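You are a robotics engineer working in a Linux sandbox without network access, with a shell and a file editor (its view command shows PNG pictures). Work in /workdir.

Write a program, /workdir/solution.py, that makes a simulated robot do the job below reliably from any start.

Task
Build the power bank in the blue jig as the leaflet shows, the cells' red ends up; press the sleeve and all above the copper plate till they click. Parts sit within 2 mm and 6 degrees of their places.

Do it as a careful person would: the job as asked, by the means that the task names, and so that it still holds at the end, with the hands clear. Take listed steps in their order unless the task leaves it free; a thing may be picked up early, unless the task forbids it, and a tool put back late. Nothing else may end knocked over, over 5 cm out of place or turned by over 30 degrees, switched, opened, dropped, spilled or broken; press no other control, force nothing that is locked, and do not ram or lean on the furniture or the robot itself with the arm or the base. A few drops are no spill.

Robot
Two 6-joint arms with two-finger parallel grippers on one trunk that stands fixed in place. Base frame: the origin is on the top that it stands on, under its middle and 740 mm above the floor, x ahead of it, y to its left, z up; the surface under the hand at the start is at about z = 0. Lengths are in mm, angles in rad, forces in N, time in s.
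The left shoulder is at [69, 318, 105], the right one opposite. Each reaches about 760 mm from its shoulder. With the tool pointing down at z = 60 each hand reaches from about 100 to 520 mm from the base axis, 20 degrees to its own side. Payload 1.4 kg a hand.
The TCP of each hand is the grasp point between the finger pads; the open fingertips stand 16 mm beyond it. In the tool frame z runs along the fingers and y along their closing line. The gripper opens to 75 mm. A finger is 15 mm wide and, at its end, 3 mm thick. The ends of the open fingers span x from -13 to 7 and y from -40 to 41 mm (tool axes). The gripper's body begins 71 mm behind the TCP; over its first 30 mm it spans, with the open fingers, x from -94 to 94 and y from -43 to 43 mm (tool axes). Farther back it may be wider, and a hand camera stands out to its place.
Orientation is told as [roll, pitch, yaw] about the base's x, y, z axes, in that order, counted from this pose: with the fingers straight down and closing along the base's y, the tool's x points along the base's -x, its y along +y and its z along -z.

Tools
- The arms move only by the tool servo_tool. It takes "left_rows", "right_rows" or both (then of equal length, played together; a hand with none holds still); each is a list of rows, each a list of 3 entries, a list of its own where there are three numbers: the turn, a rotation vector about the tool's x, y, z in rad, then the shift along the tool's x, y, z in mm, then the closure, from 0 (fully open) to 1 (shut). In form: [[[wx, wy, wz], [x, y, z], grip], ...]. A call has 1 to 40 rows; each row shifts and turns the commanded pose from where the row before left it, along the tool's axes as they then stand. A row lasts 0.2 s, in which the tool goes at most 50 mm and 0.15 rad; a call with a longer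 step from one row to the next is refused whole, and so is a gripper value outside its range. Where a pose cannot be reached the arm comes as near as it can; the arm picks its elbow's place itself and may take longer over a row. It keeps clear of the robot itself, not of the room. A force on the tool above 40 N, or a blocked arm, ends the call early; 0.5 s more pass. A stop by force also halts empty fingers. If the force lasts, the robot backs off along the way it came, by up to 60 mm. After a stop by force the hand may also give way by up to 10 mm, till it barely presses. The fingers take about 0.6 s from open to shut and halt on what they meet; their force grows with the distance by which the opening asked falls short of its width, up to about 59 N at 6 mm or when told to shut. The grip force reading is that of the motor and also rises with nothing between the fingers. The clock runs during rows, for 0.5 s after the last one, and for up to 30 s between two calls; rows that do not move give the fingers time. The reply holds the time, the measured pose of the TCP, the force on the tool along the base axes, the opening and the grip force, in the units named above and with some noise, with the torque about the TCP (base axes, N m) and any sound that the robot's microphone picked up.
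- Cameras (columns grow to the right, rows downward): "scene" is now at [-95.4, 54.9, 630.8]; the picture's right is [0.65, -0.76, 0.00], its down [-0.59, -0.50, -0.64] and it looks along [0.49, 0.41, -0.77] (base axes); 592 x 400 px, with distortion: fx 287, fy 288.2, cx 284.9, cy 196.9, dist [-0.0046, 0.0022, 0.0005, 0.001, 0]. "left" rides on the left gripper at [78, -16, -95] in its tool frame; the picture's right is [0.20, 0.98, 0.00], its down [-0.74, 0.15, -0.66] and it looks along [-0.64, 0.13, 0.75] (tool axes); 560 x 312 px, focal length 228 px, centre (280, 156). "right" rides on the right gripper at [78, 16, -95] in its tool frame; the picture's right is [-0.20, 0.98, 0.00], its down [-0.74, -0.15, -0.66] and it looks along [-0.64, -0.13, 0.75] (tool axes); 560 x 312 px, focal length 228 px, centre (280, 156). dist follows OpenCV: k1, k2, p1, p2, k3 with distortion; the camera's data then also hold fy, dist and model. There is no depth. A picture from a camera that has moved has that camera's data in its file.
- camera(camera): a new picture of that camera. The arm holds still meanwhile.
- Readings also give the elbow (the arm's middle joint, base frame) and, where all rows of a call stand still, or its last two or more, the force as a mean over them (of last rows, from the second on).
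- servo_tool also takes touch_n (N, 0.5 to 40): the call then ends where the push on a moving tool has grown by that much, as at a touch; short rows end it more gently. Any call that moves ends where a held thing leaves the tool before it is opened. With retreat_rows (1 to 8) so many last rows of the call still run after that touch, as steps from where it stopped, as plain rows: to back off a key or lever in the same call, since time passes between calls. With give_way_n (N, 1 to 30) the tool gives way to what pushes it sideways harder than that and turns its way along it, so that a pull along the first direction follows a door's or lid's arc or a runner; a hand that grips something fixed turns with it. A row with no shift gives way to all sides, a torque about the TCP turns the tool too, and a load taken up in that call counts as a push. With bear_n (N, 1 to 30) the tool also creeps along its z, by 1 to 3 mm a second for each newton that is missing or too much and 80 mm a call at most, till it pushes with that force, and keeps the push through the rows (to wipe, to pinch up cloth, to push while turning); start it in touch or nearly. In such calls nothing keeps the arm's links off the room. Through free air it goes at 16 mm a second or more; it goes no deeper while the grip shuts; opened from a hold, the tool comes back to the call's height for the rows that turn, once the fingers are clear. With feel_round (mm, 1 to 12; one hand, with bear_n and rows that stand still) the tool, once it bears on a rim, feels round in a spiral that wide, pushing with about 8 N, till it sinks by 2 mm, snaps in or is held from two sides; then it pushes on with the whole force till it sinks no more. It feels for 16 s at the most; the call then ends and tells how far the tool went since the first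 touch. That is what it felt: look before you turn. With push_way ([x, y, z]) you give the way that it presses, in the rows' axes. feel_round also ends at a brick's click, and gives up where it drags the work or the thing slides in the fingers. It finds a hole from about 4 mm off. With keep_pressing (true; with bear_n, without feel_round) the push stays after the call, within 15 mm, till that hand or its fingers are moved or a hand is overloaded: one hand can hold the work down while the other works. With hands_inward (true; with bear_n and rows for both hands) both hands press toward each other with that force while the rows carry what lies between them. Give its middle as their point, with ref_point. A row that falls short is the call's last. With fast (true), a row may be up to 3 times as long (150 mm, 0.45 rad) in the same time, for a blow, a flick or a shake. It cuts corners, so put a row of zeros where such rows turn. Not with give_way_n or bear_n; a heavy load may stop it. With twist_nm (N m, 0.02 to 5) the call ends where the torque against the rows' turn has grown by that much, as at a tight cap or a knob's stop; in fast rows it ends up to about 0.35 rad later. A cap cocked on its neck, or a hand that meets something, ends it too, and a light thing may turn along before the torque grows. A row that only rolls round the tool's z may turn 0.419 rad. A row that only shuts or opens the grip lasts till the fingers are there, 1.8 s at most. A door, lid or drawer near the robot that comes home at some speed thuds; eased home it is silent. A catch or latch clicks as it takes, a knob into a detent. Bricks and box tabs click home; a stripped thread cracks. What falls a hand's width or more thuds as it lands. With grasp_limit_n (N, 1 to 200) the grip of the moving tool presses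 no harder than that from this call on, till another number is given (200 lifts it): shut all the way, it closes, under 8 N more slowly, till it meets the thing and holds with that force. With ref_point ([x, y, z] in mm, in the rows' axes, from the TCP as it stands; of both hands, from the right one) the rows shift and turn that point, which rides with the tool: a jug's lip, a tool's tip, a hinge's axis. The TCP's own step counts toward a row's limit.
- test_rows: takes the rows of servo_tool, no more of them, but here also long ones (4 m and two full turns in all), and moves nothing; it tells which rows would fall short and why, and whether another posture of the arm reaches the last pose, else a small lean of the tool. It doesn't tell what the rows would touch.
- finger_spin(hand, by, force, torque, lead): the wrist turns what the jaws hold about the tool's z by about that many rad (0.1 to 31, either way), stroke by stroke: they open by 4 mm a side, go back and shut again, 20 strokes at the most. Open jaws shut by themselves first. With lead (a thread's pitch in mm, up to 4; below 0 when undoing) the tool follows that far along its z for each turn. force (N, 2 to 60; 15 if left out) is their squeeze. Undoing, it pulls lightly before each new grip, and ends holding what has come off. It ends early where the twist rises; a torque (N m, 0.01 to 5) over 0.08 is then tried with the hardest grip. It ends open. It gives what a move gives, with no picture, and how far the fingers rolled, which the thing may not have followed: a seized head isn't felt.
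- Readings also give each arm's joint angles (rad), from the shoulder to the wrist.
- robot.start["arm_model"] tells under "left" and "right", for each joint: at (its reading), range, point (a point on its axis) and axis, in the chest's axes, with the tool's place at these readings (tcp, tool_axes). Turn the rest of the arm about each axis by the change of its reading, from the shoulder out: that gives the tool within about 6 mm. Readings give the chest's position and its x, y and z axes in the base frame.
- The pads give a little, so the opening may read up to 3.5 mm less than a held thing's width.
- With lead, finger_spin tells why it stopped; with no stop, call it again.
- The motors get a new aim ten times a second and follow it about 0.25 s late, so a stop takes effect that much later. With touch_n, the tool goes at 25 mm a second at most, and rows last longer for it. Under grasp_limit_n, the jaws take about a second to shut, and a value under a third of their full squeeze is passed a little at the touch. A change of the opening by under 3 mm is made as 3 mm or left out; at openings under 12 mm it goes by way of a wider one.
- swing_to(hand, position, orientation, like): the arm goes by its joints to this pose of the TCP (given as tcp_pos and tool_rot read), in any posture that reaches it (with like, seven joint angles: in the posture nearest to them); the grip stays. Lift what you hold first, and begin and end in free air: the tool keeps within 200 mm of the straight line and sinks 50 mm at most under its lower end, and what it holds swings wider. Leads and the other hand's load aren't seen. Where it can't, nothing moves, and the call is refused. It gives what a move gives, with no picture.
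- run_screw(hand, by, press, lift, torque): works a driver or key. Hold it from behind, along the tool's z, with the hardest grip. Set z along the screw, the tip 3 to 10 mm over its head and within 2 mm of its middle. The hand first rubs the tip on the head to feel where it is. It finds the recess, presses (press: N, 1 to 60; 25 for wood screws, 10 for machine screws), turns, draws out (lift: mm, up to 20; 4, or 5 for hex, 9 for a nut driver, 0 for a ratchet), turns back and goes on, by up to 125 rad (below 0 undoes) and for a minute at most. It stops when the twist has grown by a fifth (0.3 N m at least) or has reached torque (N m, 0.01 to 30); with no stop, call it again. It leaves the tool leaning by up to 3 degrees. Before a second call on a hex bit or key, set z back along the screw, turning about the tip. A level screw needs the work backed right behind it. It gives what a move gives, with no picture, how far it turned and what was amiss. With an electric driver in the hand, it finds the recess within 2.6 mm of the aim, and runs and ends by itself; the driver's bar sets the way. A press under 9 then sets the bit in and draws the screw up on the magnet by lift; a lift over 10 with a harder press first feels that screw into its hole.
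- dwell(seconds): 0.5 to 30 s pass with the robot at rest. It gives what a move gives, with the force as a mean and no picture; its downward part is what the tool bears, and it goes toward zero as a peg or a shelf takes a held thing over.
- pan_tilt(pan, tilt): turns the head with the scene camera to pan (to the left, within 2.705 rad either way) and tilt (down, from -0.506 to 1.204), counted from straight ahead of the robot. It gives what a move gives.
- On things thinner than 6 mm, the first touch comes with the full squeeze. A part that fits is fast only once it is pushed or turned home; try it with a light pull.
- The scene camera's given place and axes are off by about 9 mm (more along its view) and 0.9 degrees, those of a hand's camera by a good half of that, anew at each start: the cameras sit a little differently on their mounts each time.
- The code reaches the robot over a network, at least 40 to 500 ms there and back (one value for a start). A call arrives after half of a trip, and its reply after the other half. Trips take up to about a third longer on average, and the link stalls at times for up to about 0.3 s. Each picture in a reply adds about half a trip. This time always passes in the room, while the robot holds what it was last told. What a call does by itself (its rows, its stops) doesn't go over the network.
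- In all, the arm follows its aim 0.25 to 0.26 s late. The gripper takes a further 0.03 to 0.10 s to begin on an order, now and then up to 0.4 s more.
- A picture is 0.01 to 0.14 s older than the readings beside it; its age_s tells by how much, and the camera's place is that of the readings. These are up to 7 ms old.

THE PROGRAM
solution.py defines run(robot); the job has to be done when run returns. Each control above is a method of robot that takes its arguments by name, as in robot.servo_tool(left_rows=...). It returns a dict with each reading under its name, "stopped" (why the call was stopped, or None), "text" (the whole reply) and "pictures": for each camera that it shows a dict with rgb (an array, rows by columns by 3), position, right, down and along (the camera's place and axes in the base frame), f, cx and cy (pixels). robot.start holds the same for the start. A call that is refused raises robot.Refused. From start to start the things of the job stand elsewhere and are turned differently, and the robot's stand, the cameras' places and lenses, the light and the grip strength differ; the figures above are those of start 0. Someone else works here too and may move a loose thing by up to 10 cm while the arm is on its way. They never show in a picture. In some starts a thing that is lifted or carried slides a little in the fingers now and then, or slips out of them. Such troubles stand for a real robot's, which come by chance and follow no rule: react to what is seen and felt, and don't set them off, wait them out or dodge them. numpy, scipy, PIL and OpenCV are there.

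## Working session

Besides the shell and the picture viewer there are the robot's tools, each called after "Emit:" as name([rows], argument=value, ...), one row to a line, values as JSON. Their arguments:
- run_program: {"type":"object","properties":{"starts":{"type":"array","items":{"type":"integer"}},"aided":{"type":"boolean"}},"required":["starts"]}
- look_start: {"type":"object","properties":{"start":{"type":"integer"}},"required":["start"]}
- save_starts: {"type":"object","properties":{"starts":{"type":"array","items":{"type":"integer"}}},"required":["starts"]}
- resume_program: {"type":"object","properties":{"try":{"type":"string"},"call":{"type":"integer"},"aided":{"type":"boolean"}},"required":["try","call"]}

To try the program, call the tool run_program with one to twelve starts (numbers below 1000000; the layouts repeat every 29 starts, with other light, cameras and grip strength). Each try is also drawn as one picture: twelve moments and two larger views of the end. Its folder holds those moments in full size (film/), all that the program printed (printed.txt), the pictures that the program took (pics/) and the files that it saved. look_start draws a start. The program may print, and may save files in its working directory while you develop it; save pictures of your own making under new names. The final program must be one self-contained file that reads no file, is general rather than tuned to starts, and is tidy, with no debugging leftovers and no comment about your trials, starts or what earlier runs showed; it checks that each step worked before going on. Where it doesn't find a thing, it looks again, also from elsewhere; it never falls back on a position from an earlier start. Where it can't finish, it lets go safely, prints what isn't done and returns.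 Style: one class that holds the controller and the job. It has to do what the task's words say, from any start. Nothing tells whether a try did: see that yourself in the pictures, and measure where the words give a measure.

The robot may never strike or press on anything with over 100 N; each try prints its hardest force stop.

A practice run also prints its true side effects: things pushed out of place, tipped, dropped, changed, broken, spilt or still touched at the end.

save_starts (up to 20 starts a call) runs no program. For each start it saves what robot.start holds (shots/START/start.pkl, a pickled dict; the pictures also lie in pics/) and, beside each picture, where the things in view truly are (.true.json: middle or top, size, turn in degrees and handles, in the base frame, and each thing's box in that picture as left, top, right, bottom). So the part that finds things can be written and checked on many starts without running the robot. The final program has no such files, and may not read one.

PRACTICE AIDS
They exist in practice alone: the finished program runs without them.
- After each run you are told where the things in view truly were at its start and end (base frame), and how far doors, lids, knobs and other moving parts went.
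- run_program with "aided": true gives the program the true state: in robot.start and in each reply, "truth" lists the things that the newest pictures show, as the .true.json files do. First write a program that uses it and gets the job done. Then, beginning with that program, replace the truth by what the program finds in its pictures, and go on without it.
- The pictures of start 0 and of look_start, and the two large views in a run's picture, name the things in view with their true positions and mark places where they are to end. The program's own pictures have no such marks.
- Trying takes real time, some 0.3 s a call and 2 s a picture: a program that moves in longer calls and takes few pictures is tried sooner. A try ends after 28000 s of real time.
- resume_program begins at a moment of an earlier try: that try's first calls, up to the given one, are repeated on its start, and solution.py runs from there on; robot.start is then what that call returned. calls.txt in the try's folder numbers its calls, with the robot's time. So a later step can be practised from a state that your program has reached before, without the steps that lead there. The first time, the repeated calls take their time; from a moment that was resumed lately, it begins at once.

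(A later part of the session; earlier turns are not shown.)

```bash
cd /workdir && cat src/45_plan.py && cat src/60_job.py
```

```text
    # ------------------------------------------------------------------ planning

    @staticmethod
    def lying(thing):
        return abs(thing.pose[2, 2]) < 0.5

    @staticmethod
    def upended(thing):
        return thing.pose[2, 2] < -0.5

    def swapped(self, name, place):
        """A round part's pose with its ends swapped."""
        return place @ pose(Z * self.models[name].top, DOWN)

    def spins(self, name, place):
        """The poses in which a part is as in this one, for all that is known, and a hand can close on it level."""
        turns = PARTS[name].turns or (24 if abs(place[2, 2]) > 0.97 else 2)
        spins = [place @ flat(0, 0, 0, 2 * np.pi * k / turns) for k in range(turns)]
        if name == "button" and abs(place[2, 2]) < 0.5 and not self.button_tried:
            spins += [self.swapped(name, spin) for spin in spins]
        return spins

    def starts_of(self, thing):
        """The poses in which a part may be taken, with their cost: a round one yields to fingers that close askew."""
        skews, pivot = [(0, np.zeros(3))], Z * self.models[thing.name].top / 2
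        if self.lying(thing):
            skews = [(7 * bool(yaw) + 5 * bool(roll), (yaw, 0, roll))
                     for yaw in (0, -0.35, 0.35) for roll in (0, -0.22, 0.22)]
        elif not PARTS[thing.name].turns and thing.pose[2, 2] > 0.97:
            rolls = {0.21: 10, 0.35: 16} if self.pinched else {0.21: 10} if thing.name in SMALL else {}
            skews += [(cost, X * roll * way) for roll, cost in rolls.items() for way in (-1, 1)]
            pivot = Z * (PARTS[thing.name].tip + 2)
        return [(cost, place @ pose(pivot, turn(skew)) @ pose(-pivot))
                for place in self.spins(thing.name, thing.pose) for cost, skew in skews]

    @staticmethod
    def grasp(place, angle, width, cost):
        """The fingertips at a place on a part, closing along its y and tilted from its z about that line."""
        return Record(tool=place @ pose(axes=turn(Y * angle) @ DOWN) @ pose(-TIP), width=width, cost=cost)

    def upright_grasps(self, name):
        """Grasps of a part from above, as it stands in the power bank."""
        part = PARTS[name]
        holds = [(flat(0, 0, part.tip, np.pi / 2 * (name == "port cover")), part.width, 0)]
        if name == "bottom cap":
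            holds += [(flat(0, y, 2.5), 5, 12) for y in (-25.5, 25.5)]
        if part.turns == 1:
            holds += [(flat(0, 0, part.tip, np.pi), part.width, 0)]
        return [self.grasp(place @ pose(Z * 6 * abs(np.sin(angle))), angle, width, cost + more * (1 + (part.level > 0)))
                for place, width, cost in holds for tilt, more in {0: 0, 8: 0.5, 16: 2, 24: 5, 32: 10}.items()
                for angle in np.radians(sorted({-tilt, tilt}))]

    def outstretched_grasps(self, name):
        """Grasps of a standing round part with the very ends of slanting fingers, for where the hand has no room."""
        part = PARTS[name]
        return [self.grasp(pose((2.5 * np.sign(angle), 0, part.tip + 1.5)), angle, part.width, 12)
                for angle in np.radians([-42, 42 if name == "cell" else 33]) if not part.turns]

    def lying_grasps(self, name, tilts, share=0.6):
        """Grasps of a round part whose x points up or down, at some tilts from its axis."""
        width, level = PARTS[name].width, share * self.models[name].top if name == "cell" else 7
        return [self.grasp(pose((np.sign(angle) * max(1.3 + 6 * abs(np.cos(angle)) - width / 2, -4), 0, level)),
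                           angle, width, cost)
                for tilt, cost in tilts.items() for angle in np.radians([-tilt, tilt])]

    def end_grasps(self, name):
        """Grasps of a lying round part by its ends."""
        width, top = PARTS[name].width, self.models[name].top
        return [self.grasp(pose((width / 2 - 2 - 6 * np.sin(abs(angle)), 0, top / 2), np.c_[-way * Y, way * Z, -X]),
                           angle, top, 3 + 4 * abs(angle))
                for way in (-1, 1) for angle in np.radians([0, -20, 20, -31, 31, -42, 42])]

    def strain(self, arm, place, grasp, rise=15):
        """What speaks against an arm's having a grasp on a part at a pose and rising straight from there."""
        tool, postures = place @ grasp.tool, []
        if min((carry(tool, PALM[:, :3])[:, 2] - PALM[:, 3]).min(), carry(tool, (HEEL[0], 0, HEEL[1]))[2]) < 0.5:
            return np.inf
        for height in (-4, rise):
            postures.append(self.reach(arm, raised(tool, height), 0.011
                                       if self.pinched else 0.03, min(grasp.width + 11, 75)))
            if postures[-1] is None:
                return np.inf
        margins = np.minimum(postures - JOINT_LOW, JOINT_HIGH - postures).min(0)
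        cramped = 0.15 * max(25 - self.guard(arm, postures[0], grasp.width), 0)
        return (cramped + 10 * np.maximum(0.25 - margins, 0).sum()
                + norm(tool[:3, 3] - arm.base) / 150 + abs(postures[0][5]))

    def clearance(self, arm, tool, opening, boxes, heights):
        """The least room of the empty hand at some heights on its way up from a pose."""
        room = np.inf
        for step in np.diff(heights, prepend=0):
            tool = self.lifted(arm, tool, step, opening)
            if tool is None or room < -7:
                return min(room, -5)
            balls = self.balls_of(arm, self.reach(arm, tool, 0.0, opening), opening)
            tips = balls[:, 3] + norm(balls[:, :3] - tool[:3, 3]) < 25
            room = min(room, self.distances(boxes, balls).min(), (balls[:, 2] - balls[:, 3] + 5 * tips).min() - 2)
        return room

    def cheapest(self, arm, places, grasp, rise, weigh, limit):
        """The best of a part's poses for a grasp, by their cost, the arm's strain and a dearer weighing."""
        offers = [(cost + self.strain(arm, place, grasp, rise), place) for cost, place in places if cost < limit]
        best = Record(cost=np.inf)
        for number, (cost, place) in enumerate(sorted(offers, key=lambda offer: offer[0])[:120]):
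            if cost < min(best.cost, limit) and (number < 40 or best.cost == np.inf):
                more, opening = weigh(place @ grasp.tool)
                more += self.failed(arm, place @ grasp.tool)
                if cost + more < best.cost:
                    best = Record(cost=cost + more, place=place, opening=opening)
        return best

    def weigh_pick(self, arm, tool, width, boxes):
        """What speaks against bringing open fingers down round a width, and the best opening for it."""
        rooms = {}
        for opening in (min(width + extra, 75) for extra in (17, 11, 7)):
            rooms[opening] = self.clearance(arm, tool, opening, boxes, (2.5, 10, 25, 55, 85))
            if not -7 < rooms[opening] < (opening - width) / 2 - 3.5:
                break
        opening = max(rooms, key=rooms.get)
        return (0.6 * max(6 - rooms[opening], 0) ** 2 if rooms[opening] > 1 else np.inf), opening

    def stop_over(self, arm, tool, width, boxes):
        """How far over a pose the hand has to stay for its fingers to be free of all that stands there."""
        heights = (height for height in np.r_[0:8:1.0, 8:25:2.0]
                   if self.clearance(arm, tool, width + 3, boxes, (height + 0.5,)) > 0.3)
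        return next(heights, np.inf)

    def weigh_put(self, arm, tool, width, boxes, slack):
        """What speaks against letting go of a part at most `slack` over its place, and the opening for it."""
        height, opening = self.stop_over(arm, tool, width, boxes) if slack else 0, min(width + (7 if slack else 16), 75)
        heights = height + np.array([4, 15, 40] if slack else [0.5, 15, 50, 85])
        room = self.clearance(arm, tool, opening, boxes, heights) if height <= slack else -1
        return (0.3 * height + 0.4 * max(4 + 2 * (not slack) - room, 0) ** 2 if room > 0.5 else np.inf), opening

    def failed(self, arm, tool):
        """What speaks against a pose near which the arm has failed before."""
        return sum(6 for name, other in self.failures if name == arm.name
                   and norm(gap(tool, other) * (60, 60, 60, 1, 1, 1)) < 14)

    def best_pick(self, arm, grasp, places, boxes, limit):
        rise = 6 if self.pinched else 15
        return self.cheapest(arm, places, grasp, rise,
                             lambda tool: self.weigh_pick(arm, tool, grasp.width, boxes), limit)

    def best_put(self, arm, grasp, places, boxes, rise, slack, limit):
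        return self.cheapest(arm, places, grasp, rise,
                             lambda tool: self.weigh_put(arm, tool, grasp.width, boxes, slack), limit)

    def plan(self, thing, grasps, targets, rise=15, slack=0.0, berth=0.0):
        """The best arm, grasp and pair of poses to take a part to one of some targets, or None."""
        sunk = self.floor_at(thing.name, self.middle(thing)) - self.level_of(thing.name, thing.pose)
        thing.pose = raised(thing.pose, sunk + 1 if self.pinched and sunk > -6 else max(sunk, 0))
        best, starts = Record(cost=PLAN_LIMIT), self.starts_of(thing)
        for arm in self.arms.values():
            boxes, without = self.obstacles(arm), self.obstacles(arm, [thing], berth)
            for grasp in sorted(grasps, key=lambda grasp: grasp.cost):
                cost = grasp.cost + (arm is not self.busy)
                pick = self.best_pick(arm, grasp, starts, boxes, best.cost - cost - 1)
                put = self.best_put(arm, grasp, targets, without, rise, slack, best.cost - cost - pick.cost)
                if cost + pick.cost + put.cost < best.cost:
                    best = Record(cost=cost + pick.cost + put.cost, thing=thing,
                                  arm=arm, grasp=grasp, pick=pick, put=put,
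                                  refused=False)
        return best if best.cost < PLAN_LIMIT else None

    def seat_of(self, name, hole=(0, 0, 0)):
        """Where a part belongs, whether or not the parts under it are there yet."""
        base = self.jig.pose if PARTS[name].on == "jig" else self.seat_of(PARTS[name].on)
        return base @ pose(np.add(PARTS[name].seat, hole))

    def stack_top(self):
        return max(thing.pose[2, 3] + self.models[thing.name].top for thing in self.stack)

    def plan_seating(self, thing, seat, berth=7.0):
        """A plan that takes a part straight to its seat, with room to rub it in, or None."""
        if self.lying(thing) or self.upended(thing):
            return None
        part = PARTS[thing.name]
        rise = max(self.stack_top() - seat[2, 3] if thing.name in ("cell", "sleeve") else 0, part.entry) + 10
        targets = [(0, place) for place in self.spins(thing.name, seat)]
        return self.plan(thing, self.upright_grasps(thing.name), targets, rise, max(part.entry - 1.5, 1), berth)

    def free_spots(self, thing):
        """Some spots of bare table near the jig, well apart, each with what speaks against it."""
        boxes = self.boxes([(other.pose @ place, half, corner) for other in self.things if other is not thing
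                            for place, half, corner in self.models[other.name].boxes] + self.fixtures(self.busy))
        room = self.measure(boxes, self.table * (1, 1, 0.3)).min(0) - self.models[thing.name].radius
        away = self.table[:, :2] - self.jig.pose[:2, 3]
        costs = 0.15 * np.maximum(55 - room, 0) + norm(away) / 150 + 10 * self.interest
        spots = []
        for index in np.argsort(costs):
            point = self.table[index, :2]
            fair = room[index] > 14 and -250 < away[index, 1] < 400 and 110 < point[0] < self.jig.pose[0, 3] + 170
            if fair and len(spots) < 14 and all(norm(point - other) > 44 for _, other in spots):
                spots.append((costs[index], point))
        return spots

    def plan_standing(self, thing):
        """A plan that stands a part on a free spot from which one of the arms can seat it, or None."""
        name, part, lying = thing.name, PARTS[thing.name], self.lying(thing)
        if part.level and name != "port cover" or self.upended(thing):
            return None
        seats = self.spins(name, self.seat_of(name))
        onward = [(arm, grasp, grasp.cost + min(self.strain(arm, seat, grasp, part.entry + 10) for seat in seats))
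                  for arm in self.arms.values() for grasp in self.upright_grasps(name) if grasp.cost < 5]
        onward = sorted((way for way in onward if way[2] < np.inf), key=lambda way: way[2])[:6]
        leans = {0: 0, 10: 0.5, 17: 1.5, 24: 5} if lying and name != "cell" else {0: 0}
        targets = []
        for cost, point in self.free_spots(thing):
            yaws = np.arange(12) * np.pi / 6
            ways = [min((more + self.strain(arm, flat(*point, 0, yaw), grasp) for arm, grasp, more in onward),
                        default=np.inf) for yaw in yaws]
            for index, yaw in enumerate(yaws):
                way = min(ways[index::12] if part.turns == 1 else ways[index % 6::6] if part.turns else ways)
                targets += [(cost + way + more,
                             self.tipped(name, (*point, 0), yaw, np.radians(lean)) @ flat(0, 0, 0, spin))
                            for lean, more in leans.items() for spin in ((0, np.pi) if lean else (0,)) if way < np.inf]
        grasps = (self.lying_grasps(name, RAISING)
                  if lying else self.upright_grasps(name) + self.outstretched_grasps(name))
        return self.plan(thing, grasps, targets)

    def plan_laying(self, thing):
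        """A plan that lays a lying or upended round part on a free spot where it is easy to raise, or None."""
        name, targets = thing.name, []
        if PARTS[name].turns or thing.pose[2, 2] > 0.5:
            return None
        if self.upended(thing):
            grasps = self.lying_grasps(name, {172: 2, 160: 0, 148: 1, 136: 4})
            grasps += self.lying_grasps(name, {180 - tilt: cost for tilt, cost in RAISING.items()},
                                        0.4) * (name == "cell")
            leans = {90: 0, 104: 0.5, 116: 2} if name in ("button", "torch") else {90: 0}
        else:
            grasps = (self.lying_grasps(name, {90 + tilt: (tilt / 18) ** 2 for tilt in range(-36, 37, 9)})
                      + self.end_grasps(name))
            leans = {90: 0}
        arms = [(arm, self.obstacles(arm, [thing])) for arm in self.arms.values()]
        for (cost, point), yaw in itertools.product(self.free_spots(thing), np.arange(12) * np.pi / 6):
            spins = [(0, spin) for spin in self.spins(name, self.tipped(name, (*point, 0), yaw))]
            way = 9
            for (arm, boxes), grasp in itertools.product(arms, self.lying_grasps(name, {60: 0})):
                way = min(way, self.best_pick(arm, grasp, spins, boxes, way).cost)
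            targets += [(cost + way + more, self.tipped(name, (*point, 0), yaw, np.radians(lean)) @ flat(0, 0, 0, spin))
                        for lean, more in leans.items() for spin in (0, np.pi) if way < 9]
        return self.plan(thing, grasps, targets)

    # ------------------------------------------------------------------ the job

    def at_hand(self, name):
        """The loose parts of a kind, the nearest to the jig first; they are searched for if none is known."""
        if not any(thing.proof >= SURE for thing in self.loose(name)):
            self.explore([name])
        if not self.loose(name) and self.suspects:
            while self.suspects:
                self.forget(self.suspects.pop())
            self.explore([name])
        things = [thing for thing in self.loose(name) if thing.proof >= SURE] or self.loose(name)
        return sorted(things, key=lambda thing: norm(self.middle(thing) - self.jig.pose[:3, 3]))

    def shift(self, thing):
        """Stands a part on a free spot from which it can be seated; False if there is no way to."""
        plan = self.plan_standing(thing) or self.plan_laying(thing)
        self.dropped.add(thing.name)
        self.say("SHIFT", thing.name, thing.pose[:3, 3], plan and (plan.arm.name, plan.cost, plan.put.place[:3, 3], plan.put.place[2, 2], plan.grasp.tool[:3, 2]))
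        if plan and self.pick(plan) and not self.put_down(plan.arm, plan.put.place, plan.put.opening):
            self.set_aside(plan)
        if plan:
            self.failures.append((plan.arm.name, plan.put.place @ plan.grasp.tool))
        return plan is not None

    def riders(self, bearer):
        """The small parts that lie on or in a thing."""
        model = self.models[bearer.name]
        return [thing for thing in self.loose() if self.models[thing.name].radius < 15 and thing is not bearer
                and (np.abs(carry(inverse(bearer.pose), self.middle(thing))[:2]) < model.half + 2).all()]

    def neighbours(self, thing):
        """The loose parts that stand close enough to a part to be in the hand's way, the nearest first."""
        def apart(other):
            return (norm(self.middle(other) - self.middle(thing))
                    - self.models[other.name].radius - self.models[thing.name].radius)

        return sorted((other for other in self.loose() if other is not thing and apart(other) < 50), key=apart)

    def turn_button(self):
        """The button's ends look alike but only one of them clicks: if it will not, it counts as upended."""
        self.say("TURN")
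        self.button_tried = True
        for thing in self.loose("button"):
            self.put_right(thing, self.swapped("button", thing.pose))

    def crowd(self):
        """The tall loose parts that stand close enough to the jig to be in the hand's way there."""
        jig = self.boxes([(self.jig.pose, (*self.models["jig"].half, 100), 0)])
        return [thing for thing in self.loose() if self.middle(thing)[2] > 15 and not PARTS[thing.name].level
                and self.measure(jig, carry(thing.pose, self.models[thing.name].skin)).min() < 28]

    def make_way(self, things, seat):
        """Moves one of some parts that cannot go straight to their seat, or what is in the way of that."""
        crowd = self.crowd() if any(self.plan_seating(thing, seat, 0) for thing in things) else []
        if not any(self.shift(thing) for thing in crowd + things + self.neighbours(things[0])):
            for thing in things if self.pinched else ():
                self.suspect(thing)
            self.pinched = True

    def mount(self, name, hole):
        """Fetches one part and seats it, first moving what is in the way; whether it is done."""
        refusals, lowest, self.pinched = 0, name in ("bottom cap", "spring plate"), False
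        for _ in range(20):
            if lowest:
                self.explore(SMALL, 10)
            things = self.at_hand(name)
            if not things or refusals > 5:
                break
            if lowest and any(self.shift(rider) for rider in self.riders(things[0]) + self.riders(self.jig)):
                continue
            seat = self.seat_of(name, hole)
            plan = next(filter(None, (self.plan_seating(thing, seat) for thing in things)), None)
            if not plan:
                self.make_way(things, seat)
                continue
            self.say("PLAN", name, plan.arm.name, plan.cost, plan.thing.pose[:3, 3], plan.grasp.tool[:3, 2], plan.pick.opening)
            offset = inverse(self.jig.pose) @ plan.put.place
            if self.pick(plan) and self.seat(plan, self.jig.pose @ offset):
                return True
            self.set_aside(plan)
            refusals += plan.refused
            if plan.refused and name == "button":
                self.turn_button()
        return False

    def build(self):
        """Does the job, step by step, and says what is left if a step cannot be done."""
        steps = [(name, hole) for name in PARTS for hole in (HOLES if name == "cell" else [(0, 0, 0)])]
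        try:
            if self.stack or self.survey():
                self.mark("surveyed")
                for name, hole in steps[len(self.stack) - 1:]:
                    if not self.mount(name, hole):
                        break
                    self.mark("built " + name)
        finally:
            for arm in self.arms.values():
                self.release(arm)
                self.park(arm)
            undone = [name for name, _ in steps[max(len(self.stack) - 1, 0):]]
            print("Not done: " + ", ".join(undone) if undone else "The power bank is built.")
```

```bash
cd /workdir && cat src/50_hands.py
```

```text
    # ------------------------------------------------------------------ picking

    def over(self, arm, tool, height=0.0):
        """The readings that have the hand over a pose, with all of it above a height and every loose thing; or None."""
        joints = self.reach(arm, tool, 0.0)
        return None if joints is None else self.climb(arm, joints, max(height, CRUISE + 6))[-1]

    def hover(self, arm, tool, height=0.0):
        joints = self.over(arm, tool, height)
        return joints is not None and self.travel(arm, joints)

    def sink(self, arm, tool):
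        """Takes the tool down to a pose, along the way on which it would climb from there."""
        joints = self.reach(arm, tool, 0.0)
        if joints is None:
            return False
        path = self.climb(arm, joints, self.lowest(arm, arm.goal) - 6)
        return self.follow(arm, self.line(arm.goal, path[-1])[1:-1:3] + path[::-1])

    def rise(self, arm, height=CRUISE + 6):
        """Lifts the hand straight up, gently at first, till it is above a height."""
        path = self.climb(arm, arm.joints, height)
        return len(path) < 2 or self.follow(arm, [path[0] * (1 - k) + path[1] * k for k in (0.2, 0.5)] + path[1:])

    def height_over(self, arm, tool):
        return self.tool_at(arm, arm.joints)[2, 3] - tool[2, 3]

    def land(self, arm, tool, tolerance):
        """Brings the tool down on a pose, again from above if it comes to rest too far off; whether it got there."""
        lead = np.zeros(3)
        for attempt in range(5):
            if attempt:
                self.glide(arm, pose(lead + Z * 5) @ tool, 4)
            moved = self.glide(arm, pose(lead) @ tool, 4)
            miss = gap(tool, self.tool_at(arm, arm.joints))[3:]
            self.say("  land", miss)
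            if not moved or miss[2] > 5 or (np.abs(miss @ tool[:3, :3]) < tolerance).all():
                break
            lead = np.clip(lead - 0.4 * miss, -1.5, 1.5)
        return miss[2] < 4.5 and norm(miss[:2]) < 4

    def level_of(self, name, place):
        """The height of the level on which a part in this pose would rest."""
        middle = Z * self.models[name].top / 2
        return carry(place, middle)[2] - carry(self.rested(name, place, 0), middle)[2]

    def floor_at(self, name, point):
        """The least level on which a part can rest with its middle over a point."""
        return (self.support(np.array([point]))[0] if self.small(name) else 0) - 1

    def settled(self, view, name, place):
        """A fitted pose, moved along its line of sight till it rests: on the table unless it is clearly higher."""
        own, middle = self.level_of(name, place), carry(place, Z * self.models[name].top / 2)
        level = (own if own > (5 if self.pinched else 2.2)
                 or not self.small(name) and own > -3.5 else np.clip(own, -1.0, 1.5))
        ray = middle - view.pose[:3, 3]
        if self.small(name):
            level = max(level, self.floor_at(name, middle + ray * (level - own) / ray[2]))
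        return pose(ray * (level - own) / ray[2]) @ raised(self.rested(name, place, 0), own)

    def support(self, points):
        """The height of the table, or of what may bear a small part, under each point."""
        heights = np.zeros(len(points))
        for thing in self.things:
            if thing.name in BEARERS:
                model = self.models[thing.name]
                own = self.height_at(model, model.heights, carry(inverse(thing.pose), points))
                heights = np.maximum(heights, (own > 0) * (own + thing.pose[2, 3]))
        return heights

    def room_under(self, arm, tool):
        """How far the bare hand can sink from a pose before it meets the table or what may bear a small part."""
        joints = self.reach(arm, tool, 0.0)
        if joints is None:
            return np.inf
        balls = self.balls_of(arm, joints, arm.opening)
        return (balls[:, 2] - balls[:, 3] - self.support(balls[:, :3])).min()

    def ground(self, arm, views, thing, place, tool):
        """The pose of a part too small for a picture to tell its distance, by feeling for what it rests on."""
        name, drop, above = thing.name, self.room_under(arm, tool), self.lifted(arm, tool, 9)
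        if (drop > 14 or above is None or self.reach(arm, raised(tool, -drop - 3), 0.0) is None
                or not self.glide(arm, above, 7)):
            return place
        error = self.touch(arm, raised(tool, -drop), 0) + 0.3
        self.relax(arm)
        self.say("  ground", drop, error, self.level_of(name, place))
        if not -4.2 < error < 5.5:
            return place
        found, half = self.agree(views, thing, place), Z * self.models[name].top / 2
        floors = error + np.r_[0, self.support(carry(place, [half]))] - self.level_of(name, found.pose)
        rise, slope = floors[np.abs(floors).argmin()], np.r_[np.cross(found.pose[:3, :3] @ half, Z), Z]
        moved = nudge(found.pose, found.doubt @ slope * rise / (slope @ found.doubt @ slope + 0.8 ** 2))
        grounded = raised(self.rested(name, moved, 0), self.level_of(name, found.pose) + rise)
        self.say("  grounded", rise, gap(place, grounded) * [57, 57, 57, 1, 1, 1])
        return grounded

    def agree(self, views, thing, place):
        """The pose near a given one that best explains several views of a part, with its mean quality."""
        parts, doubt, qualities = [(thing.name, np.eye(4))], spread(2, 15, 3, 2), []
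        for view in views + views[:1]:
            others = self.before(view, parts, place, self.around(thing), 10)
            found = self.grade(view, parts, self.fit(view, parts, place, doubt, others), others)
            place, doubt = found.pose, found.doubt + spread(0.2, 1, 0.7, 0.5)
            qualities.append(found.quality)
        return Record(name=thing.name, pose=place, doubt=found.doubt, quality=np.mean(qualities[-len(views):]))

    def put_right(self, thing, place):
        self.forget(thing, 0)
        self.add(thing.name, place, *self.unrest(thing.name))

    def stands_so(self, views, thing):
        """Whether views from two sides bear out how a round part rests; its record is put right in any case."""
        name, axis, point = thing.name, thing.pose[:3, 2], self.middle(thing) * (1, 1, 0)
        places = [thing.pose, flat(*point)] + [self.swapped(name, flat(*point))] * (name in MARKS)
        guesses = [(place, 0) for place in places + self.fallen(name, point, np.arctan2(axis[1], axis[0]))]
        known, self.things = self.things, [other for other in self.things if other is not thing]
        places = [self.settled(view, name, found.pose) for view in views
                  for found in self.best_fits(view, name, guesses, 12)]
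        fits = [self.agree(views, thing, place) for place in [thing.pose] + places]
        self.things = known
        for found in fits:
            if found.pose[:3, 2] @ axis < -0.5:
                found.pose = self.swapped(name, found.pose)
        best = max(fits, key=lambda found: found.quality
                   + (0.03 if views[1:] else 0.15) * (found.pose[:3, 2] @ axis > 0.93))
        self.say("  stands", [(round(float(r.quality), 2), round(float(r.pose[:3, 2] @ axis), 1)) for r in fits])
        if best.quality < self.models[name].fair:
            return True
        if name in MARKS and self.wrong_end(views, name, best.pose):
            best.pose = self.swapped(name, best.pose)
        if best.pose[:3, 2] @ axis > 0.93:
            thing.pose = pose(self.middle(best) - self.middle(thing)) @ thing.pose
            return True
        self.say("  RIVAL")
        self.put_right(thing, self.settled(views[-1], name, best.pose))
        return False

    def faces_so(self, view, thing):
        """Whether a view bears out which way round a part stands that fits one way only; else its record is put right."""
        place, parts, about = self.sight(view, thing).pose, [(thing.name, np.eye(4))], flat(0, 0, 0, np.pi)
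        own, other = (self.fit(view, parts, way, spread(0.5, 1, 1, 1)).score for way in (place, place @ about))
        self.say("  faces", own, other)
        if other > own + 0.04:
            self.put_right(thing, thing.pose @ about)
        return thing in self.things

    def spot(self, view, thing):
        """The resting pose of a loose part as a view shows it; None, and the part is forgotten, if it is gone."""
        found, name = self.sight(view, thing), thing.name
        self.say("  spot", name, found.quality, found.share, gap(thing.pose, found.pose) * [57, 57, 57, 1, 1, 1])
        self.show(view, [found], "spot " + name)
        if found.quality > self.models[name].fair or found.score > (0.28 if self.small(name) else 0.55):
            return self.settled(view, name, found.pose)
        if found.share < 0.3:
            return self.at_rest(thing)
        self.say("  GONE", name)
        self.forget(thing)
        return None

    def at_rest(self, thing):
        return self.rested(thing.name, thing.pose, self.level_of(thing.name, thing.pose))

    def forget(self, thing, worth=1.0):
        """Drops a part that is not where it was, and makes the table round that place worth a look."""
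        if thing in self.things:
            self.things.remove(thing)
        thing.proof, self.views = -1, []
        self.interest += worth * np.exp(-(norm(self.table[:, :2] - thing.pose[:2, 3]) / 110) ** 2)

    def suspect(self, thing):
        """Drops a part that could not be taken; where that has happened twice, its like is no longer believed in."""
        self.suspects.append(thing)
        self.forget(thing)

    def approach(self, plan):
        """Brings the open fingers round a part, by pictures from above and from close by; its pose, or None."""
        arm, grasp, thing = plan.arm, plan.grasp, plan.thing
        spin, tool = inverse(self.at_rest(thing)) @ plan.pick.place, plan.pick.place @ grasp.tool
        self.use(arm)
        self.set_fingers(arm, plan.pick.opening)
        restless = not PARTS[thing.name].turns and (thing.name != "cell" or self.lying(thing))
        over = self.over(arm, tool)
        views = [self.look(arm)] if over is not None and restless and self.go_round(arm, thing, over) else []
        if not self.hover(arm, tool):
            self.say("  NOWAY")
            return None
        views.insert(0, self.look(arm))
        self.scan(views[0], thing if restless else None)
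        for height in (22, 0):
            if thing not in self.things:
                self.say("  GONE")
                return self.forget(thing)
            if restless:
                views = [view for view in views
                         if self.seen_edges(view, [(thing.name, np.eye(4))], thing.pose).share > 0.7] or views
            if (restless and not self.stands_so(views, thing)
                    or PARTS[thing.name].turns == 1 and not self.faces_so(views[0], thing)):
                return None
            place = self.spot(views[0], thing)
            if place is None:
                return None
            tool = place @ spin @ grasp.tool
            if (self.reach(arm, tool, 0.0) is None
                    or self.clearance(arm, tool, plan.pick.opening, self.obstacles(arm, [thing]), (3, 10, 25, 55)) < -1
                or self.lifted(arm, tool, height) is None):
                self.say("  BLOCKED")
                return None
            if height and self.height_over(arm, tool) > 45:
                if not self.sink(arm, self.lifted(arm, tool, height)):
                    return None
                views.insert(0, self.look(arm))
        if restless:
            place = self.ground(arm, views, thing, place, tool)
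            tool = place @ spin @ grasp.tool
        elif thing.name == "cell" and all(self.wrong_end([view], "cell", place) for view in views):
            self.say("  UPENDED")
            self.put_right(thing, self.swapped("cell", place))
            return None
        tolerance = (1.5, 1.5, 0.7 if PARTS[thing.name].level else 1.2)
        return (place @ spin if self.glide(arm, raised(tool, 5 if restless else 9), 7)
                and self.land(arm, tool, tolerance) else None)

    def pick(self, plan):
        """Takes a part into the hand and lifts it; False if it is not held."""
        arm, grasp, thing = plan.arm, plan.grasp, plan.thing
        plan.origin = self.approach(plan)
        if plan.origin is not None:
            self.set_fingers(arm, 0, grasp_limit_n=GRIP)
        if plan.origin is None or not -4.5 < arm.opening - grasp.width < 2:
            self.say("  MISSED", thing.name, arm.opening)
            self.failures.append((arm.name, plan.pick.place @ grasp.tool))
            if plan.origin is not None:
                self.dropped.add(thing.name)
                self.suspect(thing)
            self.set_fingers(arm, plan.pick.opening)
            self.rise(arm)
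            return False
        held, planned = inverse(self.tool_at(arm, arm.joints)) @ plan.origin, inverse(grasp.tool)
        arm.held = thing.name, pose(np.where(Y, planned[:3, 3], held[:3, 3]), planned[:3, :3])
        arm.taken, arm.width = arm.held[1], arm.opening
        self.things.remove(thing)
        self.views = []
        self.rise(arm)
        return self.holds(arm)

    def holds(self, arm):
        """Whether the hand still has its part; if not, the table under it is to be searched."""
        if arm.held and arm.opening < arm.width - 3:
            self.say("  LOST", arm.held[0])
            self.forget(Record(pose=self.tool_at(arm, arm.joints)))
            self.dropped.add(arm.held[0])
            arm.held = None
            self.mark("lost")
        return arm.held is not None

    def sight_load(self, view, arm):
        """Measures how the held part sits in the hand; far from how it was taken only on clear evidence."""
        name, start = arm.held[0], view.tool @ pose(TIP)
        parts, axes = [(name, pose(-TIP) @ arm.taken)], np.kron(np.eye(2), view.tool[:3, :3])
        small = self.small(name)
        tilts = (0.5, 0.5) if small else (min(1.5, 30 / abs(PARTS[name].tip)), 8)
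        narrow, wide = (axes @ np.diag(np.r_[np.radians([0.6, tilt, 0.6]), shift, 0.6, depth] ** 2) @ axes.T
                        for tilt, shift, depth in zip(tilts, (1.2, 1.2 if small else 6), (0.8, 6)))
        self.mask_fingers(view, 1)
        offers = self.search(view, parts, start, 6 if small else 12, 0.15 * (not small), axes=view.tool[:3, [2, 0, 1]])
        fits = [self.fit(view, parts, start, narrow, widths=(3, 2, 1, 0.6))]
        fits += [self.fit(view, parts, start, narrow, first=first) for _, first in offers if not small]
        found = max(fits, key=lambda fit: fit.score - norm(gap(start, fit.pose)[3:]) ** 2 / max(fit.count, 1))
        slid = max((self.fit(view, parts, start, wide, first=first) for _, first in offers),
                   key=lambda fit: fit.score, default=found)
        self.say("  load", name, found.score, found.count, gap(pose(TIP), inverse(view.tool) @ found.pose) * [57, 57, 57, 1, 1, 1], "wide", slid.score, slid.count, gap(pose(TIP), inverse(view.tool) @ slid.pose) * [57, 57, 57, 1, 1, 1])
< truncated lines 274-290 >
...None]
        return bool(path) and self.follow(arm, path, free=False)

    def touch(self, arm, tool, height):
        """Comes down to a height over a pose and bears lightly there; the height that it sinks to, if it can."""
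        moved = self.bear(arm, tool, np.outer(height + np.array([3, 3, 1, 0, 0, 0]), Z),
                          np.array([0, 0, 0, 0.4, 1, 1]) * LIGHT)
        return self.height_over(arm, tool) if moved else np.inf

    def dab(self, arm, tool, offset):
        """Touches the rim of a seat, then its middle by one picture after another, till the load sinks in; its height."""
        rim, drift = PARTS[arm.held[0]].entry, np.zeros(3)
        levels = [self.touch(arm, pose((2, 2, 0)) @ tool, rim + 0.5)]
        while len(levels) <= DABS and np.median(levels) - 1.2 < levels[-1] < rim + 4 and self.holds(arm):
            shift = (gap(tool, self.aim(arm, offset))[3:] + self.chance.normal(0, 0.3, 3)) * (1, 1, 0)
            levels.append(self.touch(arm, pose(shift - drift) @ tool, np.median(levels) + 0.3))
            drift += 0.4 * gap(pose(shift) @ tool, self.tool_at(arm, arm.joints))[3:] * (1, 1, 0)
            self.say("    dab", shift[:2], gap(tool, self.tool_at(arm, arm.joints))[3:] - [0, 0, rim])
        return levels[-1]

    def relax(self, arm, force=0.0):
        """Lets the commands come to where the arm is, but for a force straight down."""
        return self.follow(arm, list(np.linspace(arm.goal, arm.joints + self.give(arm) * force, 3)[1:]), free=False)

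    def press(self, arm, most=np.inf):
        """Pushes straight down, harder and harder till something clicks; whether it did."""
        heard, rest = self.clicks, arm.joints
        for force in PUSHES:
            goal = arm.joints + self.give(arm) * force
            moved = self.follow(arm, [(arm.goal + goal) / 2, goal, goal], free=False)
            self.say("    press", force, gap(self.tool_at(arm, rest), self.tool_at(arm, arm.joints))[3:], self.robot.log[-1][2][arm.name + "_force"], self.clicks - heard)
            if not moved or self.clicks > heard or force >= most:
                break
        self.follow(arm, list(np.linspace(arm.goal, rest, 4)[1:]), free=False)
        return self.clicks > heard

    @staticmethod
    def spiral(radii, height):
        """Shifts along a level spiral that takes one turn from each radius to the next."""
        turns = np.arange(1, 8 * len(radii) - 7) / 8
        radius = np.interp(turns, np.arange(len(radii)), radii)
        return np.c_[radius * np.cos(2 * np.pi * turns),
                     radius * np.sin(2 * np.pi * turns), np.full(len(turns), height)]

    def rub(self, arm, tool, rim, level):
        """Rubs the load round on the rim of its seat, which it touches at some level, till it has clearly sunk in."""
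        for radii in RUBS:
            on_rim = max(rim - 2.5, level - 2) < self.height_over(arm, tool) < rim + 4
            if not on_rim or not self.bear(arm, tool, self.spiral(radii, level + 0.3)):
                break
            self.say("    rub", radii[-1], gap(tool, self.tool_at(arm, arm.joints))[2:] * [57, 1, 1, 1] - [0, 0, 0, rim])

    def let_go(self, arm, opening):
        """Opens the fingers on a part that hardly bears any more; returns its name and pose."""
        self.relax(arm, 0.6 * LIGHT * (arm.held[0] == "port cover"))
        name, place = arm.held[0], self.tool_at(arm, arm.joints) @ arm.held[1]
        self.set_fingers(arm, opening)
        arm.held = None
        return name, place

    def put_down(self, arm, place, opening):
        """Sets the held part down at a pose and enters it there; False if it could not be done."""
        if not self.hover(arm, place @ inverse(arm.held[1])) or not self.holds(arm):
            self.say("  NOWAY")
            self.failures.append((arm.name, place @ inverse(arm.held[1])))
            return False
        self.sight_load(self.look(arm), arm)
        tool, level = place @ inverse(arm.held[1]), np.inf
        tool = raised(tool, max(-self.room_under(arm, tool), 0))
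        if self.sink(arm, raised(tool, 9)) and self.holds(arm):
            level = self.touch(arm, tool, 0.5)
            level = self.touch(arm, tool, level - 1) if level < -2 else level
        self.say("  put", level)
        if level > 11 or not self.holds(arm):
            self.failures.append((arm.name, tool))
            self.rise(arm)
            return False
        name, actual = self.let_go(arm, opening)
        self.add(name, self.rested(name, actual, place[2, 3] * (place[2, 3] > 12 and place[2, 2] > 0.5)),
                 *self.unrest(name))
        self.views = []
        self.rise(arm)
        return True

    def set_aside(self, plan):
        """Frees the hand of a part that did not get to its place: where it came from, else on a free spot."""
        arm, origin = plan.arm, plan.origin
        if not self.holds(arm) or self.put_down(arm, origin, plan.pick.opening):
            return
        rest = pose(-self.middle(Record(name=plan.thing.name, pose=origin)) * (1, 1, 0)
                    - Z * self.level_of(plan.thing.name, origin)) @ origin
        places = [(cost, flat(*point, 0, k * np.pi / 6) @ rest)
                  for cost, point in self.free_spots(plan.thing) for k in range(12)]
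        for _ in range(3):
            put = self.best_put(arm, plan.grasp, places, self.obstacles(arm), 15, 0, PLAN_LIMIT)
            if put.cost == np.inf or not self.holds(arm) or self.put_down(arm, put.place, put.opening):
                break
        self.release(arm)

    def release(self, arm):
        """Lowers a part that is still in the hand as far as it can go, right there, and lets go of it."""
        if self.holds(arm):
            self.say("  ABANDON")
            tool, boxes = self.tool_at(arm, arm.joints), self.obstacles(arm)
            while (lower := self.reach(arm, raised(tool, -2), 0.0)) is not None and self.room(arm, lower, boxes) > 0:
                tool = raised(tool, -2)
            self.glide(arm, tool, 6)
            self.dropped.add(arm.held[0])
            self.forget(Record(pose=self.let_go(arm, arm.opening + 12)[1]))
            self.rise(arm)

    # ------------------------------------------------------------------ seating

    def sight_stack(self, view, others):
        """The jig's pose as a view shows it by the parts on it, which have some play."""
        back = inverse(self.jig.pose)
        parts = [(part.name, back @ part.pose) for part in self.stack]
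        others = others + self.before(view, parts, self.jig.pose,
                                      [(other.name, other.pose) for other in self.loose()], 5)
        whole = self.fit(view, parts, self.jig.pose, self.doubt_in(view, self.jig) + spread(0.1, 0.3, 0.7, 0.3),
                         others, widths=(3, 2, 1, 0.6))
        own = self.fit(view, parts[1:] or parts, whole.pose, spread(0.1, 0.6, 0.8, 0.3), others)
        self.say("  stack", whole.score, whole.count, gap(self.jig.pose, whole.pose) * [57, 57, 57, 1, 1, 1], own.score, own.count, gap(whole.pose, own.pose)[2:] * [57, 1, 1, 1])
        return own

    def aim(self, arm, offset):
        """The tool's pose that puts the held part at an offset from the jig, by a new picture."""
        view = self.look(arm)
        self.sight_load(view, arm)
        stack = self.sight_stack(view, [(arm.held[0], view.tool @ arm.held[1])])
        self.show(view, [stack], "aim " + arm.held[0])
        return stack.pose @ offset @ inverse(arm.held[1])

    def confined(self, arm, tool, offset):
        """Whether a picture shows the held part over its seat while the hand tugs it sideways."""
        level, way = self.height_over(arm, tool) + 0.3, unit(tool[:3, 0] * 0.6 + tool[:3, 1]) * (1, 1, 0)
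        self.bear(arm, tool, [way * shift + Z * level for shift in (3, 6, 9, 9)], 0.7 * LIGHT)
        miss = gap(self.aim(arm, offset), self.tool_at(arm, arm.joints))[3:]
        self.say("  tug", miss)
        self.bear(arm, tool, [way * shift + Z * level for shift in (4, 0)])
        return norm(miss[:2]) < 3

    def reseat_load(self, arm, height):
        """Corrects a small load's place by a felt height, along the line of sight, on which a picture tells little."""
        tool = self.tool_at(arm, arm.joints)
        ray = arm.taken[:3, 3] - arm.mount[:3, 3]
        arm.taken = pose(-ray * np.clip(height, -7, 7) / (tool[2, :3] @ ray)) @ arm.taken

    def insert(self, arm, tool, offset, width, dabbing):
        """One attempt to bring the held part home from just over its seat; whether it worked."""
        name, part, heard = arm.held[0], PARTS[arm.held[0]], self.clicks
        stop = min(self.stop_over(arm, tool, width, self.obstacles(arm)), part.entry - 1.5)
        level = self.dab(arm, tool, offset) if dabbing else self.touch(arm, tool, part.entry + 0.5)
        self.say("    touch", gap(tool, self.tool_at(arm, arm.joints))[2:] * [57, 1, 1, 1] - [0, 0, 0, part.entry])
        self.rub(arm, tool, part.entry, level)
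        for force in (1, 1.5, 2.5) if part.entry - stop > 4.5 else ():
            level = self.height_over(arm, tool)
            if not stop + 1.5 < level < part.entry - 1.2:
                break
            depths = np.linspace(level, stop + 2 * (stop > 7), int((level - stop) / 5) + 2)
            self.bear(arm, tool, np.vstack([np.outer(depths, Z), self.spiral((4, 0), depths[-1])]), force * LIGHT)
        level = self.height_over(arm, tool)
        self.say("  down", stop, level)
        if not self.holds(arm):
            return False
        if self.small(name):
            if self.clicks == heard and not (level < part.entry + 4 and self.press(arm, 24)):
                self.reseat_load(arm,
                                 (level - part.entry) * (not -1.5 - 2 * (name == "button") < level - part.entry < 1.5))
            return self.clicks > heard
        if level > part.entry + 4:
            return False
        if part.click and name != "port cover":
            return self.clicks > heard or self.press(arm)
        if name in ("cell", "copper plate"):
            return level < 0.6 * part.entry
        return self.confined(arm, tool, offset)

    def work_in(self, plan, offset):
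        """Brings the held part from above the stack into its seat, in several attempts; whether it is there."""
        arm, name = plan.arm, plan.thing.name
        part, tool = PARTS[name], self.aim(arm, offset)
        aside = self.jig.pose[:3, :3] @ (2, np.copysign(3, offset[1, 3]), 0) * (name == "cell")
        if aside.any():
            self.glide(arm, pose(aside + Z * self.height_over(arm, tool)) @ tool)
        self.sink(arm, pose(aside + Z * (part.entry + 6)) @ tool)
        for number, yaw in enumerate(YAW_TRIALS if part.turns else (0, 0, 0)):
            if not self.holds(arm):
                break
            turned = offset @ flat(0, 0, 0, yaw)
            tool = self.aim(arm, turned)
            self.mark("aimed " + name)
            if self.insert(arm, tool, turned, plan.grasp.width, number % 2):
                return True
            self.say("  AGAIN", name)
            self.relax(arm)
            self.glide(arm, raised(tool, max(self.height_over(arm, tool), part.entry) + 7), 4)
        return False

    def push_cover(self, arm, tool):
        """Presses the port cover home with shut fingers: it is too low to be pressed while it is held."""
        top = raised(tool, self.models["port cover"].top - PARTS["port cover"].tip)
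        self.set_fingers(arm, 0)
        self.sink(arm, raised(top, 9))
        for _ in range(2):
            if self.touch(arm, top, 2) < 8 and self.press(arm):
                break
        self.rise(arm, self.stack_top() + 20)
        self.set_fingers(arm, 40)

    def seat(self, plan, seat):
        """Brings the held part to its seat, presses it if it is to click, and lets go; False if it is not there."""
        arm, name, heard = plan.arm, plan.thing.name, self.clicks
        part, offset = PARTS[name], inverse(self.jig.pose) @ seat
        if (not self.hover(arm, raised(seat @ inverse(arm.held[1]), part.entry + 6), self.stack_top() + 18)
                or not self.holds(arm)):
            self.say("  NOWAY")
            self.failures.append((arm.name, seat @ plan.grasp.tool))
            return False
        home, tool = self.work_in(plan, offset), self.tool_at(arm, arm.joints)
        if not home and self.holds(arm):
            plan.refused = True
            self.rise(arm, self.stack_top() + 12)
            return False
        if home:
            self.let_go(arm, plan.put.opening)
        thing = self.add(name, seat, built=True)
        self.rise(arm, max(self.stack_top(), seat[2, 3] + self.models[name].top) + 12)
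        miss = self.check(arm, thing, 0 if home else self.models[name].fair)
        if name == "port cover" and home and self.in_place(miss) and self.clicks == heard:
            self.push_cover(arm, tool)
            miss = self.check(arm, thing, 0)
        if self.in_place(miss) and (self.clicks > heard or not part.click):
            self.stack.append(thing)
            return True
        self.say("  NOT SEATED", name, miss)
        self.forget(thing)
        if miss is not None:
            place = nudge(seat, np.r_[miss[:5], max(miss[5], part.entry)])
            self.add(name, flat(*place[:3, 3], yaw_of(place)), *self.unrest(name))
        return False

    @staticmethod
    def in_place(miss):
        return miss is not None and norm(miss[:2]) < 0.13 and norm(miss[3:5]) < 3.5 and -4 < miss[5] < 5.5

    def check(self, arm, thing, least):
        """How far a part that has left the hand is from its seat, by up to three views; None if none shows it."""
        parts, miss = [(thing.name, np.eye(4))], None
        for number in range(3):
            if number and not self.go_round(arm, thing, arm.joints):
                break
            view = self.look(arm)
            moved = self.sight_stack(view, [(thing.name, thing.pose)]).pose @ inverse(self.jig.pose)
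            others, seat = [(part.name, moved @ part.pose) for part in self.stack], moved @ thing.pose
            near = self.grade(view, parts,
                              self.fit(view, parts, seat, spread(2, 2, 1, 3), others, widths=(3, 2, 1, 0.6)), others)
            far = self.locate(view, parts, seat, spread(4, 4, 4, 4), 9, 0.08 * (not self.small(thing.name)), others)
            found = far if far.score > near.score + 0.2 else near
            self.say("  check", found.score, found.quality, found.count, gap(seat, found.pose) * [57, 57, 57, 1, 1, 1], far.score)
            self.show(view, [found], "check " + thing.name)
            if found.score > 0.25 and found.quality >= least:
                miss = gap(seat, found.pose)
                if self.in_place(miss):
                    break
        return miss
```

```bash
cd /workdir && sed -n '812,870p' runs/040_start205/log.txt | cut -c1-200; grep -n "SHIFT" runs/040_start205/log.txt | cut -c1-200; ls runs/040_start205 | head -50
```

```text
  check 0.64 0.6 531 [-0.22  0.29  0.08  0.54  0.76 -0.72] 0.64
== MARK 369 built board cpu 101 wall 1241 rss 233
SHIFT button [ 470.21 -157.75    4.31] ('left', np.float64(15.917714226822849), array([150.  , 155.87,   1.42]), np.float64(0.9563047559630354), array([-0.74,  0.  , -0.67]))
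   #373 PIC 94 left
   #375 PIC 95 left
  sight port cover 53 0.65 1.0 0.65 1.0 [ 0.08 -2.42 -3.52 -1.56]
  stands [(0.72, 1.0), (0.78, 1.0), (0.72, 1.0), (0.72, 1.0), (0.77, 1.0)]
  spot button 0.72 1.0 [-2.26 -2.58  1.57  0.24 -0.76 -0.32]
   #377 PIC 96 left
  stands [(0.36, 1.0), (0.38, 1.0), (0.38, 1.0), (0.34, 1.0), (0.34, 1.0)]
  spot button 0.0 1.0 [ 0.07  0.08  0.01 -0.03 -0.1   0.05]
  GONE button
  MISSED button 27.5
   #381 PIC 97 left
explore left 293.87 ['button'] []
  sight top cap 50 0.78 0.99 0.77 0.55 [-0.06 -1.03 -0.15 -0.63]
  sight torch 9 0.66 1.0 0.66 1.0 [-2.36 -1.5   0.31 -0.46]
  sight port cover 53 0.93 1.0 0.93 0.75 [ 0.37 -1.76 -1.16 -0.62]
  guess button [(0.58, array([ 447., -248.,   -1.]), -0.0), (0.56, array([ 443., -234.,    4.]), 0.0)]
  NEW button 122 0.19 [ 444.54 -239.8     3.6 ] 0.0 []
  NEW button 123 0.22 [ 443.69 -239.58    4.52] 0.0 [('button', 122)]
   #384 PIC 98 right
explore right 229.3 ['button'] [('button', 0.22)]
  sight top cap 50 0.79 1.0 0.79 0.85 [ 0.04  0.22  0.14 -1.49]
  sight port cover 53 0.92 1.0 0.92 0.8 [ 0.17 -0.42 -0.14 -0.24]
  sight button 123 0.64 0.88 0.53 1.0 [ 1.87 -2.58  0.52  1.57]
  guess button [(0.65, array([ 448., -234.,   -0.]), -0.0), (0.64, array([ 448., -248.,   -0.]), 0.0)]
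  NEW button 125 0.59 [ 445.61 -239.95    2.97] 0.0 [('button', 123)]
SHIFT button [ 446.01 -233.16    3.85] None
SHIFT port cover [ 405.27 -265.4    14.3 ] ('right', np.float64(15.252599796180048), array([135.  , -97.14,   0.  ]), np.float64(1.0), array([-0.  , -0.14, -0.99]))
   #387 PIC 99 right
  sight port cover 53 0.88 1.0 0.88 1.0 [-0.06 -1.66 -1.19 -0.53]
  sight button 125 0.0 0.8 0.0 0.0 [0. 0. 0. 0.]
  spot port cover 0.88 1.0 [-0.04  0.15 -0.04 -1.05 -0.83 -0.35]
   #389 PIC 100 right
  spot port cover 0.8 1.0 [-0.01  0.11 -0.03 -0.7  -0.16 -0.34]
  land [-0.49  0.45 -1.31]
  land [-0.29 -0.37 -0.53]
   #394 r n=1 {'grasp_limit_n': 55} pos [407.3, -263.3, 38.3] F [-1.4, 0.1, -0.1] op 11.2  
   #397 PIC 101 right
  load port cover 0.95 26 [ 0.04 -2.44 -0.26 -0.17 -0.24 -0.03] wide 0.95 26 [ 0.04 -4.87 -0.41 -1.4  -0.52  1.91]
  put -0.51
SHIFT button [ 445.94 -233.2     3.85] None
SHIFT button [ 445.94 -233.2     4.85] None
   #404 PIC 102 right
explore right 308.02 ['button'] []
  sight top cap 50 0.8 0.99 0.79 0.89 [ 0.02 -0.45  0.33 -1.12]
  sight tray 96 0.62 1.0 0.62 0.44 [ 0.06 -0.51  0.69 -1.14]
  sight torch 9 0.7 0.8 0.33 0.18 [-1.08 -0.61  0.03 -0.22]
  guess button [(0.64, array([ 444., -246.,    3.]), 0.1), (0.63, array([ 443., -246.,    3.]), 0.1)]
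  NEW button 129 0.26 [ 443.93 -239.76    4.5 ] 0.0 []
   #406 PIC 103 right
explore right 236.22 ['button'] [('button', 0.26)]
  sight top cap 50 0.0 0.8 0.0 0.0 [0. 0. 0. 0.]
  sight tray 96 0.7 1.0 0.7 0.31 [ 0.1  -0.46 -0.06 -0.79]
  sight torch 9 0.66 1.0 0.66 1.0 [-0.61 -0.15 -0.45 -0.49]
  sight button 129 0.79 1.0 0.79 1.0 [-3.08 -0.35  0.14 -1.51]
SHIFT button [ 442.98 -246.5     4.85] None
   #408 PIC 104 right
814:SHIFT button [ 470.21 -157.75    4.31] ('left', np.float64(15.917714226822849), array([150.  , 155.87,   1.42]), np.float64(0.9563047559630354), array([-0.74,  0.  , -0.67]))
840:SHIFT button [ 446.01 -233.16    3.85] None
841:SHIFT port cover [ 405.27 -265.4    14.3 ] ('right', np.float64(15.252599796180048), array([135.  , -97.14,   0.  ]), np.float64(1.0), array([-0.  , -0.14, -0.99]))
854:SHIFT button [ 445.94 -233.2     3.85] None
855:SHIFT button [ 445.94 -233.2     4.85] None
869:SHIFT button [ 442.98 -246.5     4.85] None
1040:SHIFT button [ 444.15 -244.27    4.85] None
1053:SHIFT button [ 445.69 -230.78    4.85] None
1264:SHIFT button [ 445.94 -229.73    4.85] None
1285:SHIFT button [ 445.86 -230.12    4.85] None
1359:SHIFT button [ 220.48 -364.8    19.18] None
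1571:SHIFT button [ 445.62 -243.57    4.85] None
1580:SHIFT button [ 445.44 -243.97    4.85] None
1780:SHIFT button [ 446.27 -229.04    4.85] None
1792:SHIFT button [ 444.58 -243.1     4.85] None
2002:SHIFT button [ 446.34 -229.95    4.85] None
2013:SHIFT button [ 445.45 -243.14    4.85] None
2245:SHIFT button [ 445.75 -230.6     4.85] None
2261:SHIFT button [ 445.08 -243.18    4.85] None
2476:SHIFT button [ 446.95 -230.34    4.85] None
calls.txt
film
film.png
log.pkl
log.txt
pics
printed.txt
show
solution.py
state_111.pkl
state_1118.pkl
state_125.pkl
state_135.pkl
state_147.pkl
state_154.pkl
state_168.pkl
state_174.pkl
state_186.pkl
state_193.pkl
state_205.pkl
state_213.pkl
state_225.pkl
state_232.pkl
state_248.pkl
state_255.pkl
state_267.pkl
state_274.pkl
state_285.pkl
state_291.pkl
state_306.pkl
state_321.pkl
state_335.pkl
state_340.pkl
state_355.pkl
state_369.pkl
state_63.pkl
state_76.pkl
state_84.pkl
state_98.pkl
```

```bash
cd /workdir && cat tools/raw.py | head -20; python tools/raw.py 040_start205:384,387,406,404
```

```text
"""raw.py RUN:call ... [cols=] : raw pictures"""
exec(open('/workdir/dev/vis.py').read())
o=dict(a.split('=') for a in sys.argv[1:] if '=' in a);ims=[];C={}
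for a in sys.argv[1:]:
    if '=' in a: continue
    run,ns=a.split(':');L=C.setdefault(run,None) or getlog(run);C[run]=L
    import re
    c0=int(re.search(r'CALL0=(\d+)',open(rundir(run)+'/log.txt').read()[:200]).group(1))
    for n in ns.split(','):
        n=int(n)-c0
        while L[n][0]!='camera': n+=1
        h,p=list(L[n][2]['pictures'].items())[0];im=p['rgb'][...,::-1]
        im=(255*np.clip(im/235,0,1)**.75).astype(np.uint8)
        if h!='scene': im=im[::-1,::-1]
        s=float(o.get('sc',1));im=cv2.resize(im,None,fx=s,fy=s,interpolation=cv2.INTER_CUBIC).copy()
        cv2.putText(im,'%s/%d'%(run[-2:],n+c0),(250,14),0,.5,(0,255,255));ims.append(im)
tile(ims,int(o.get('cols',2)))
```

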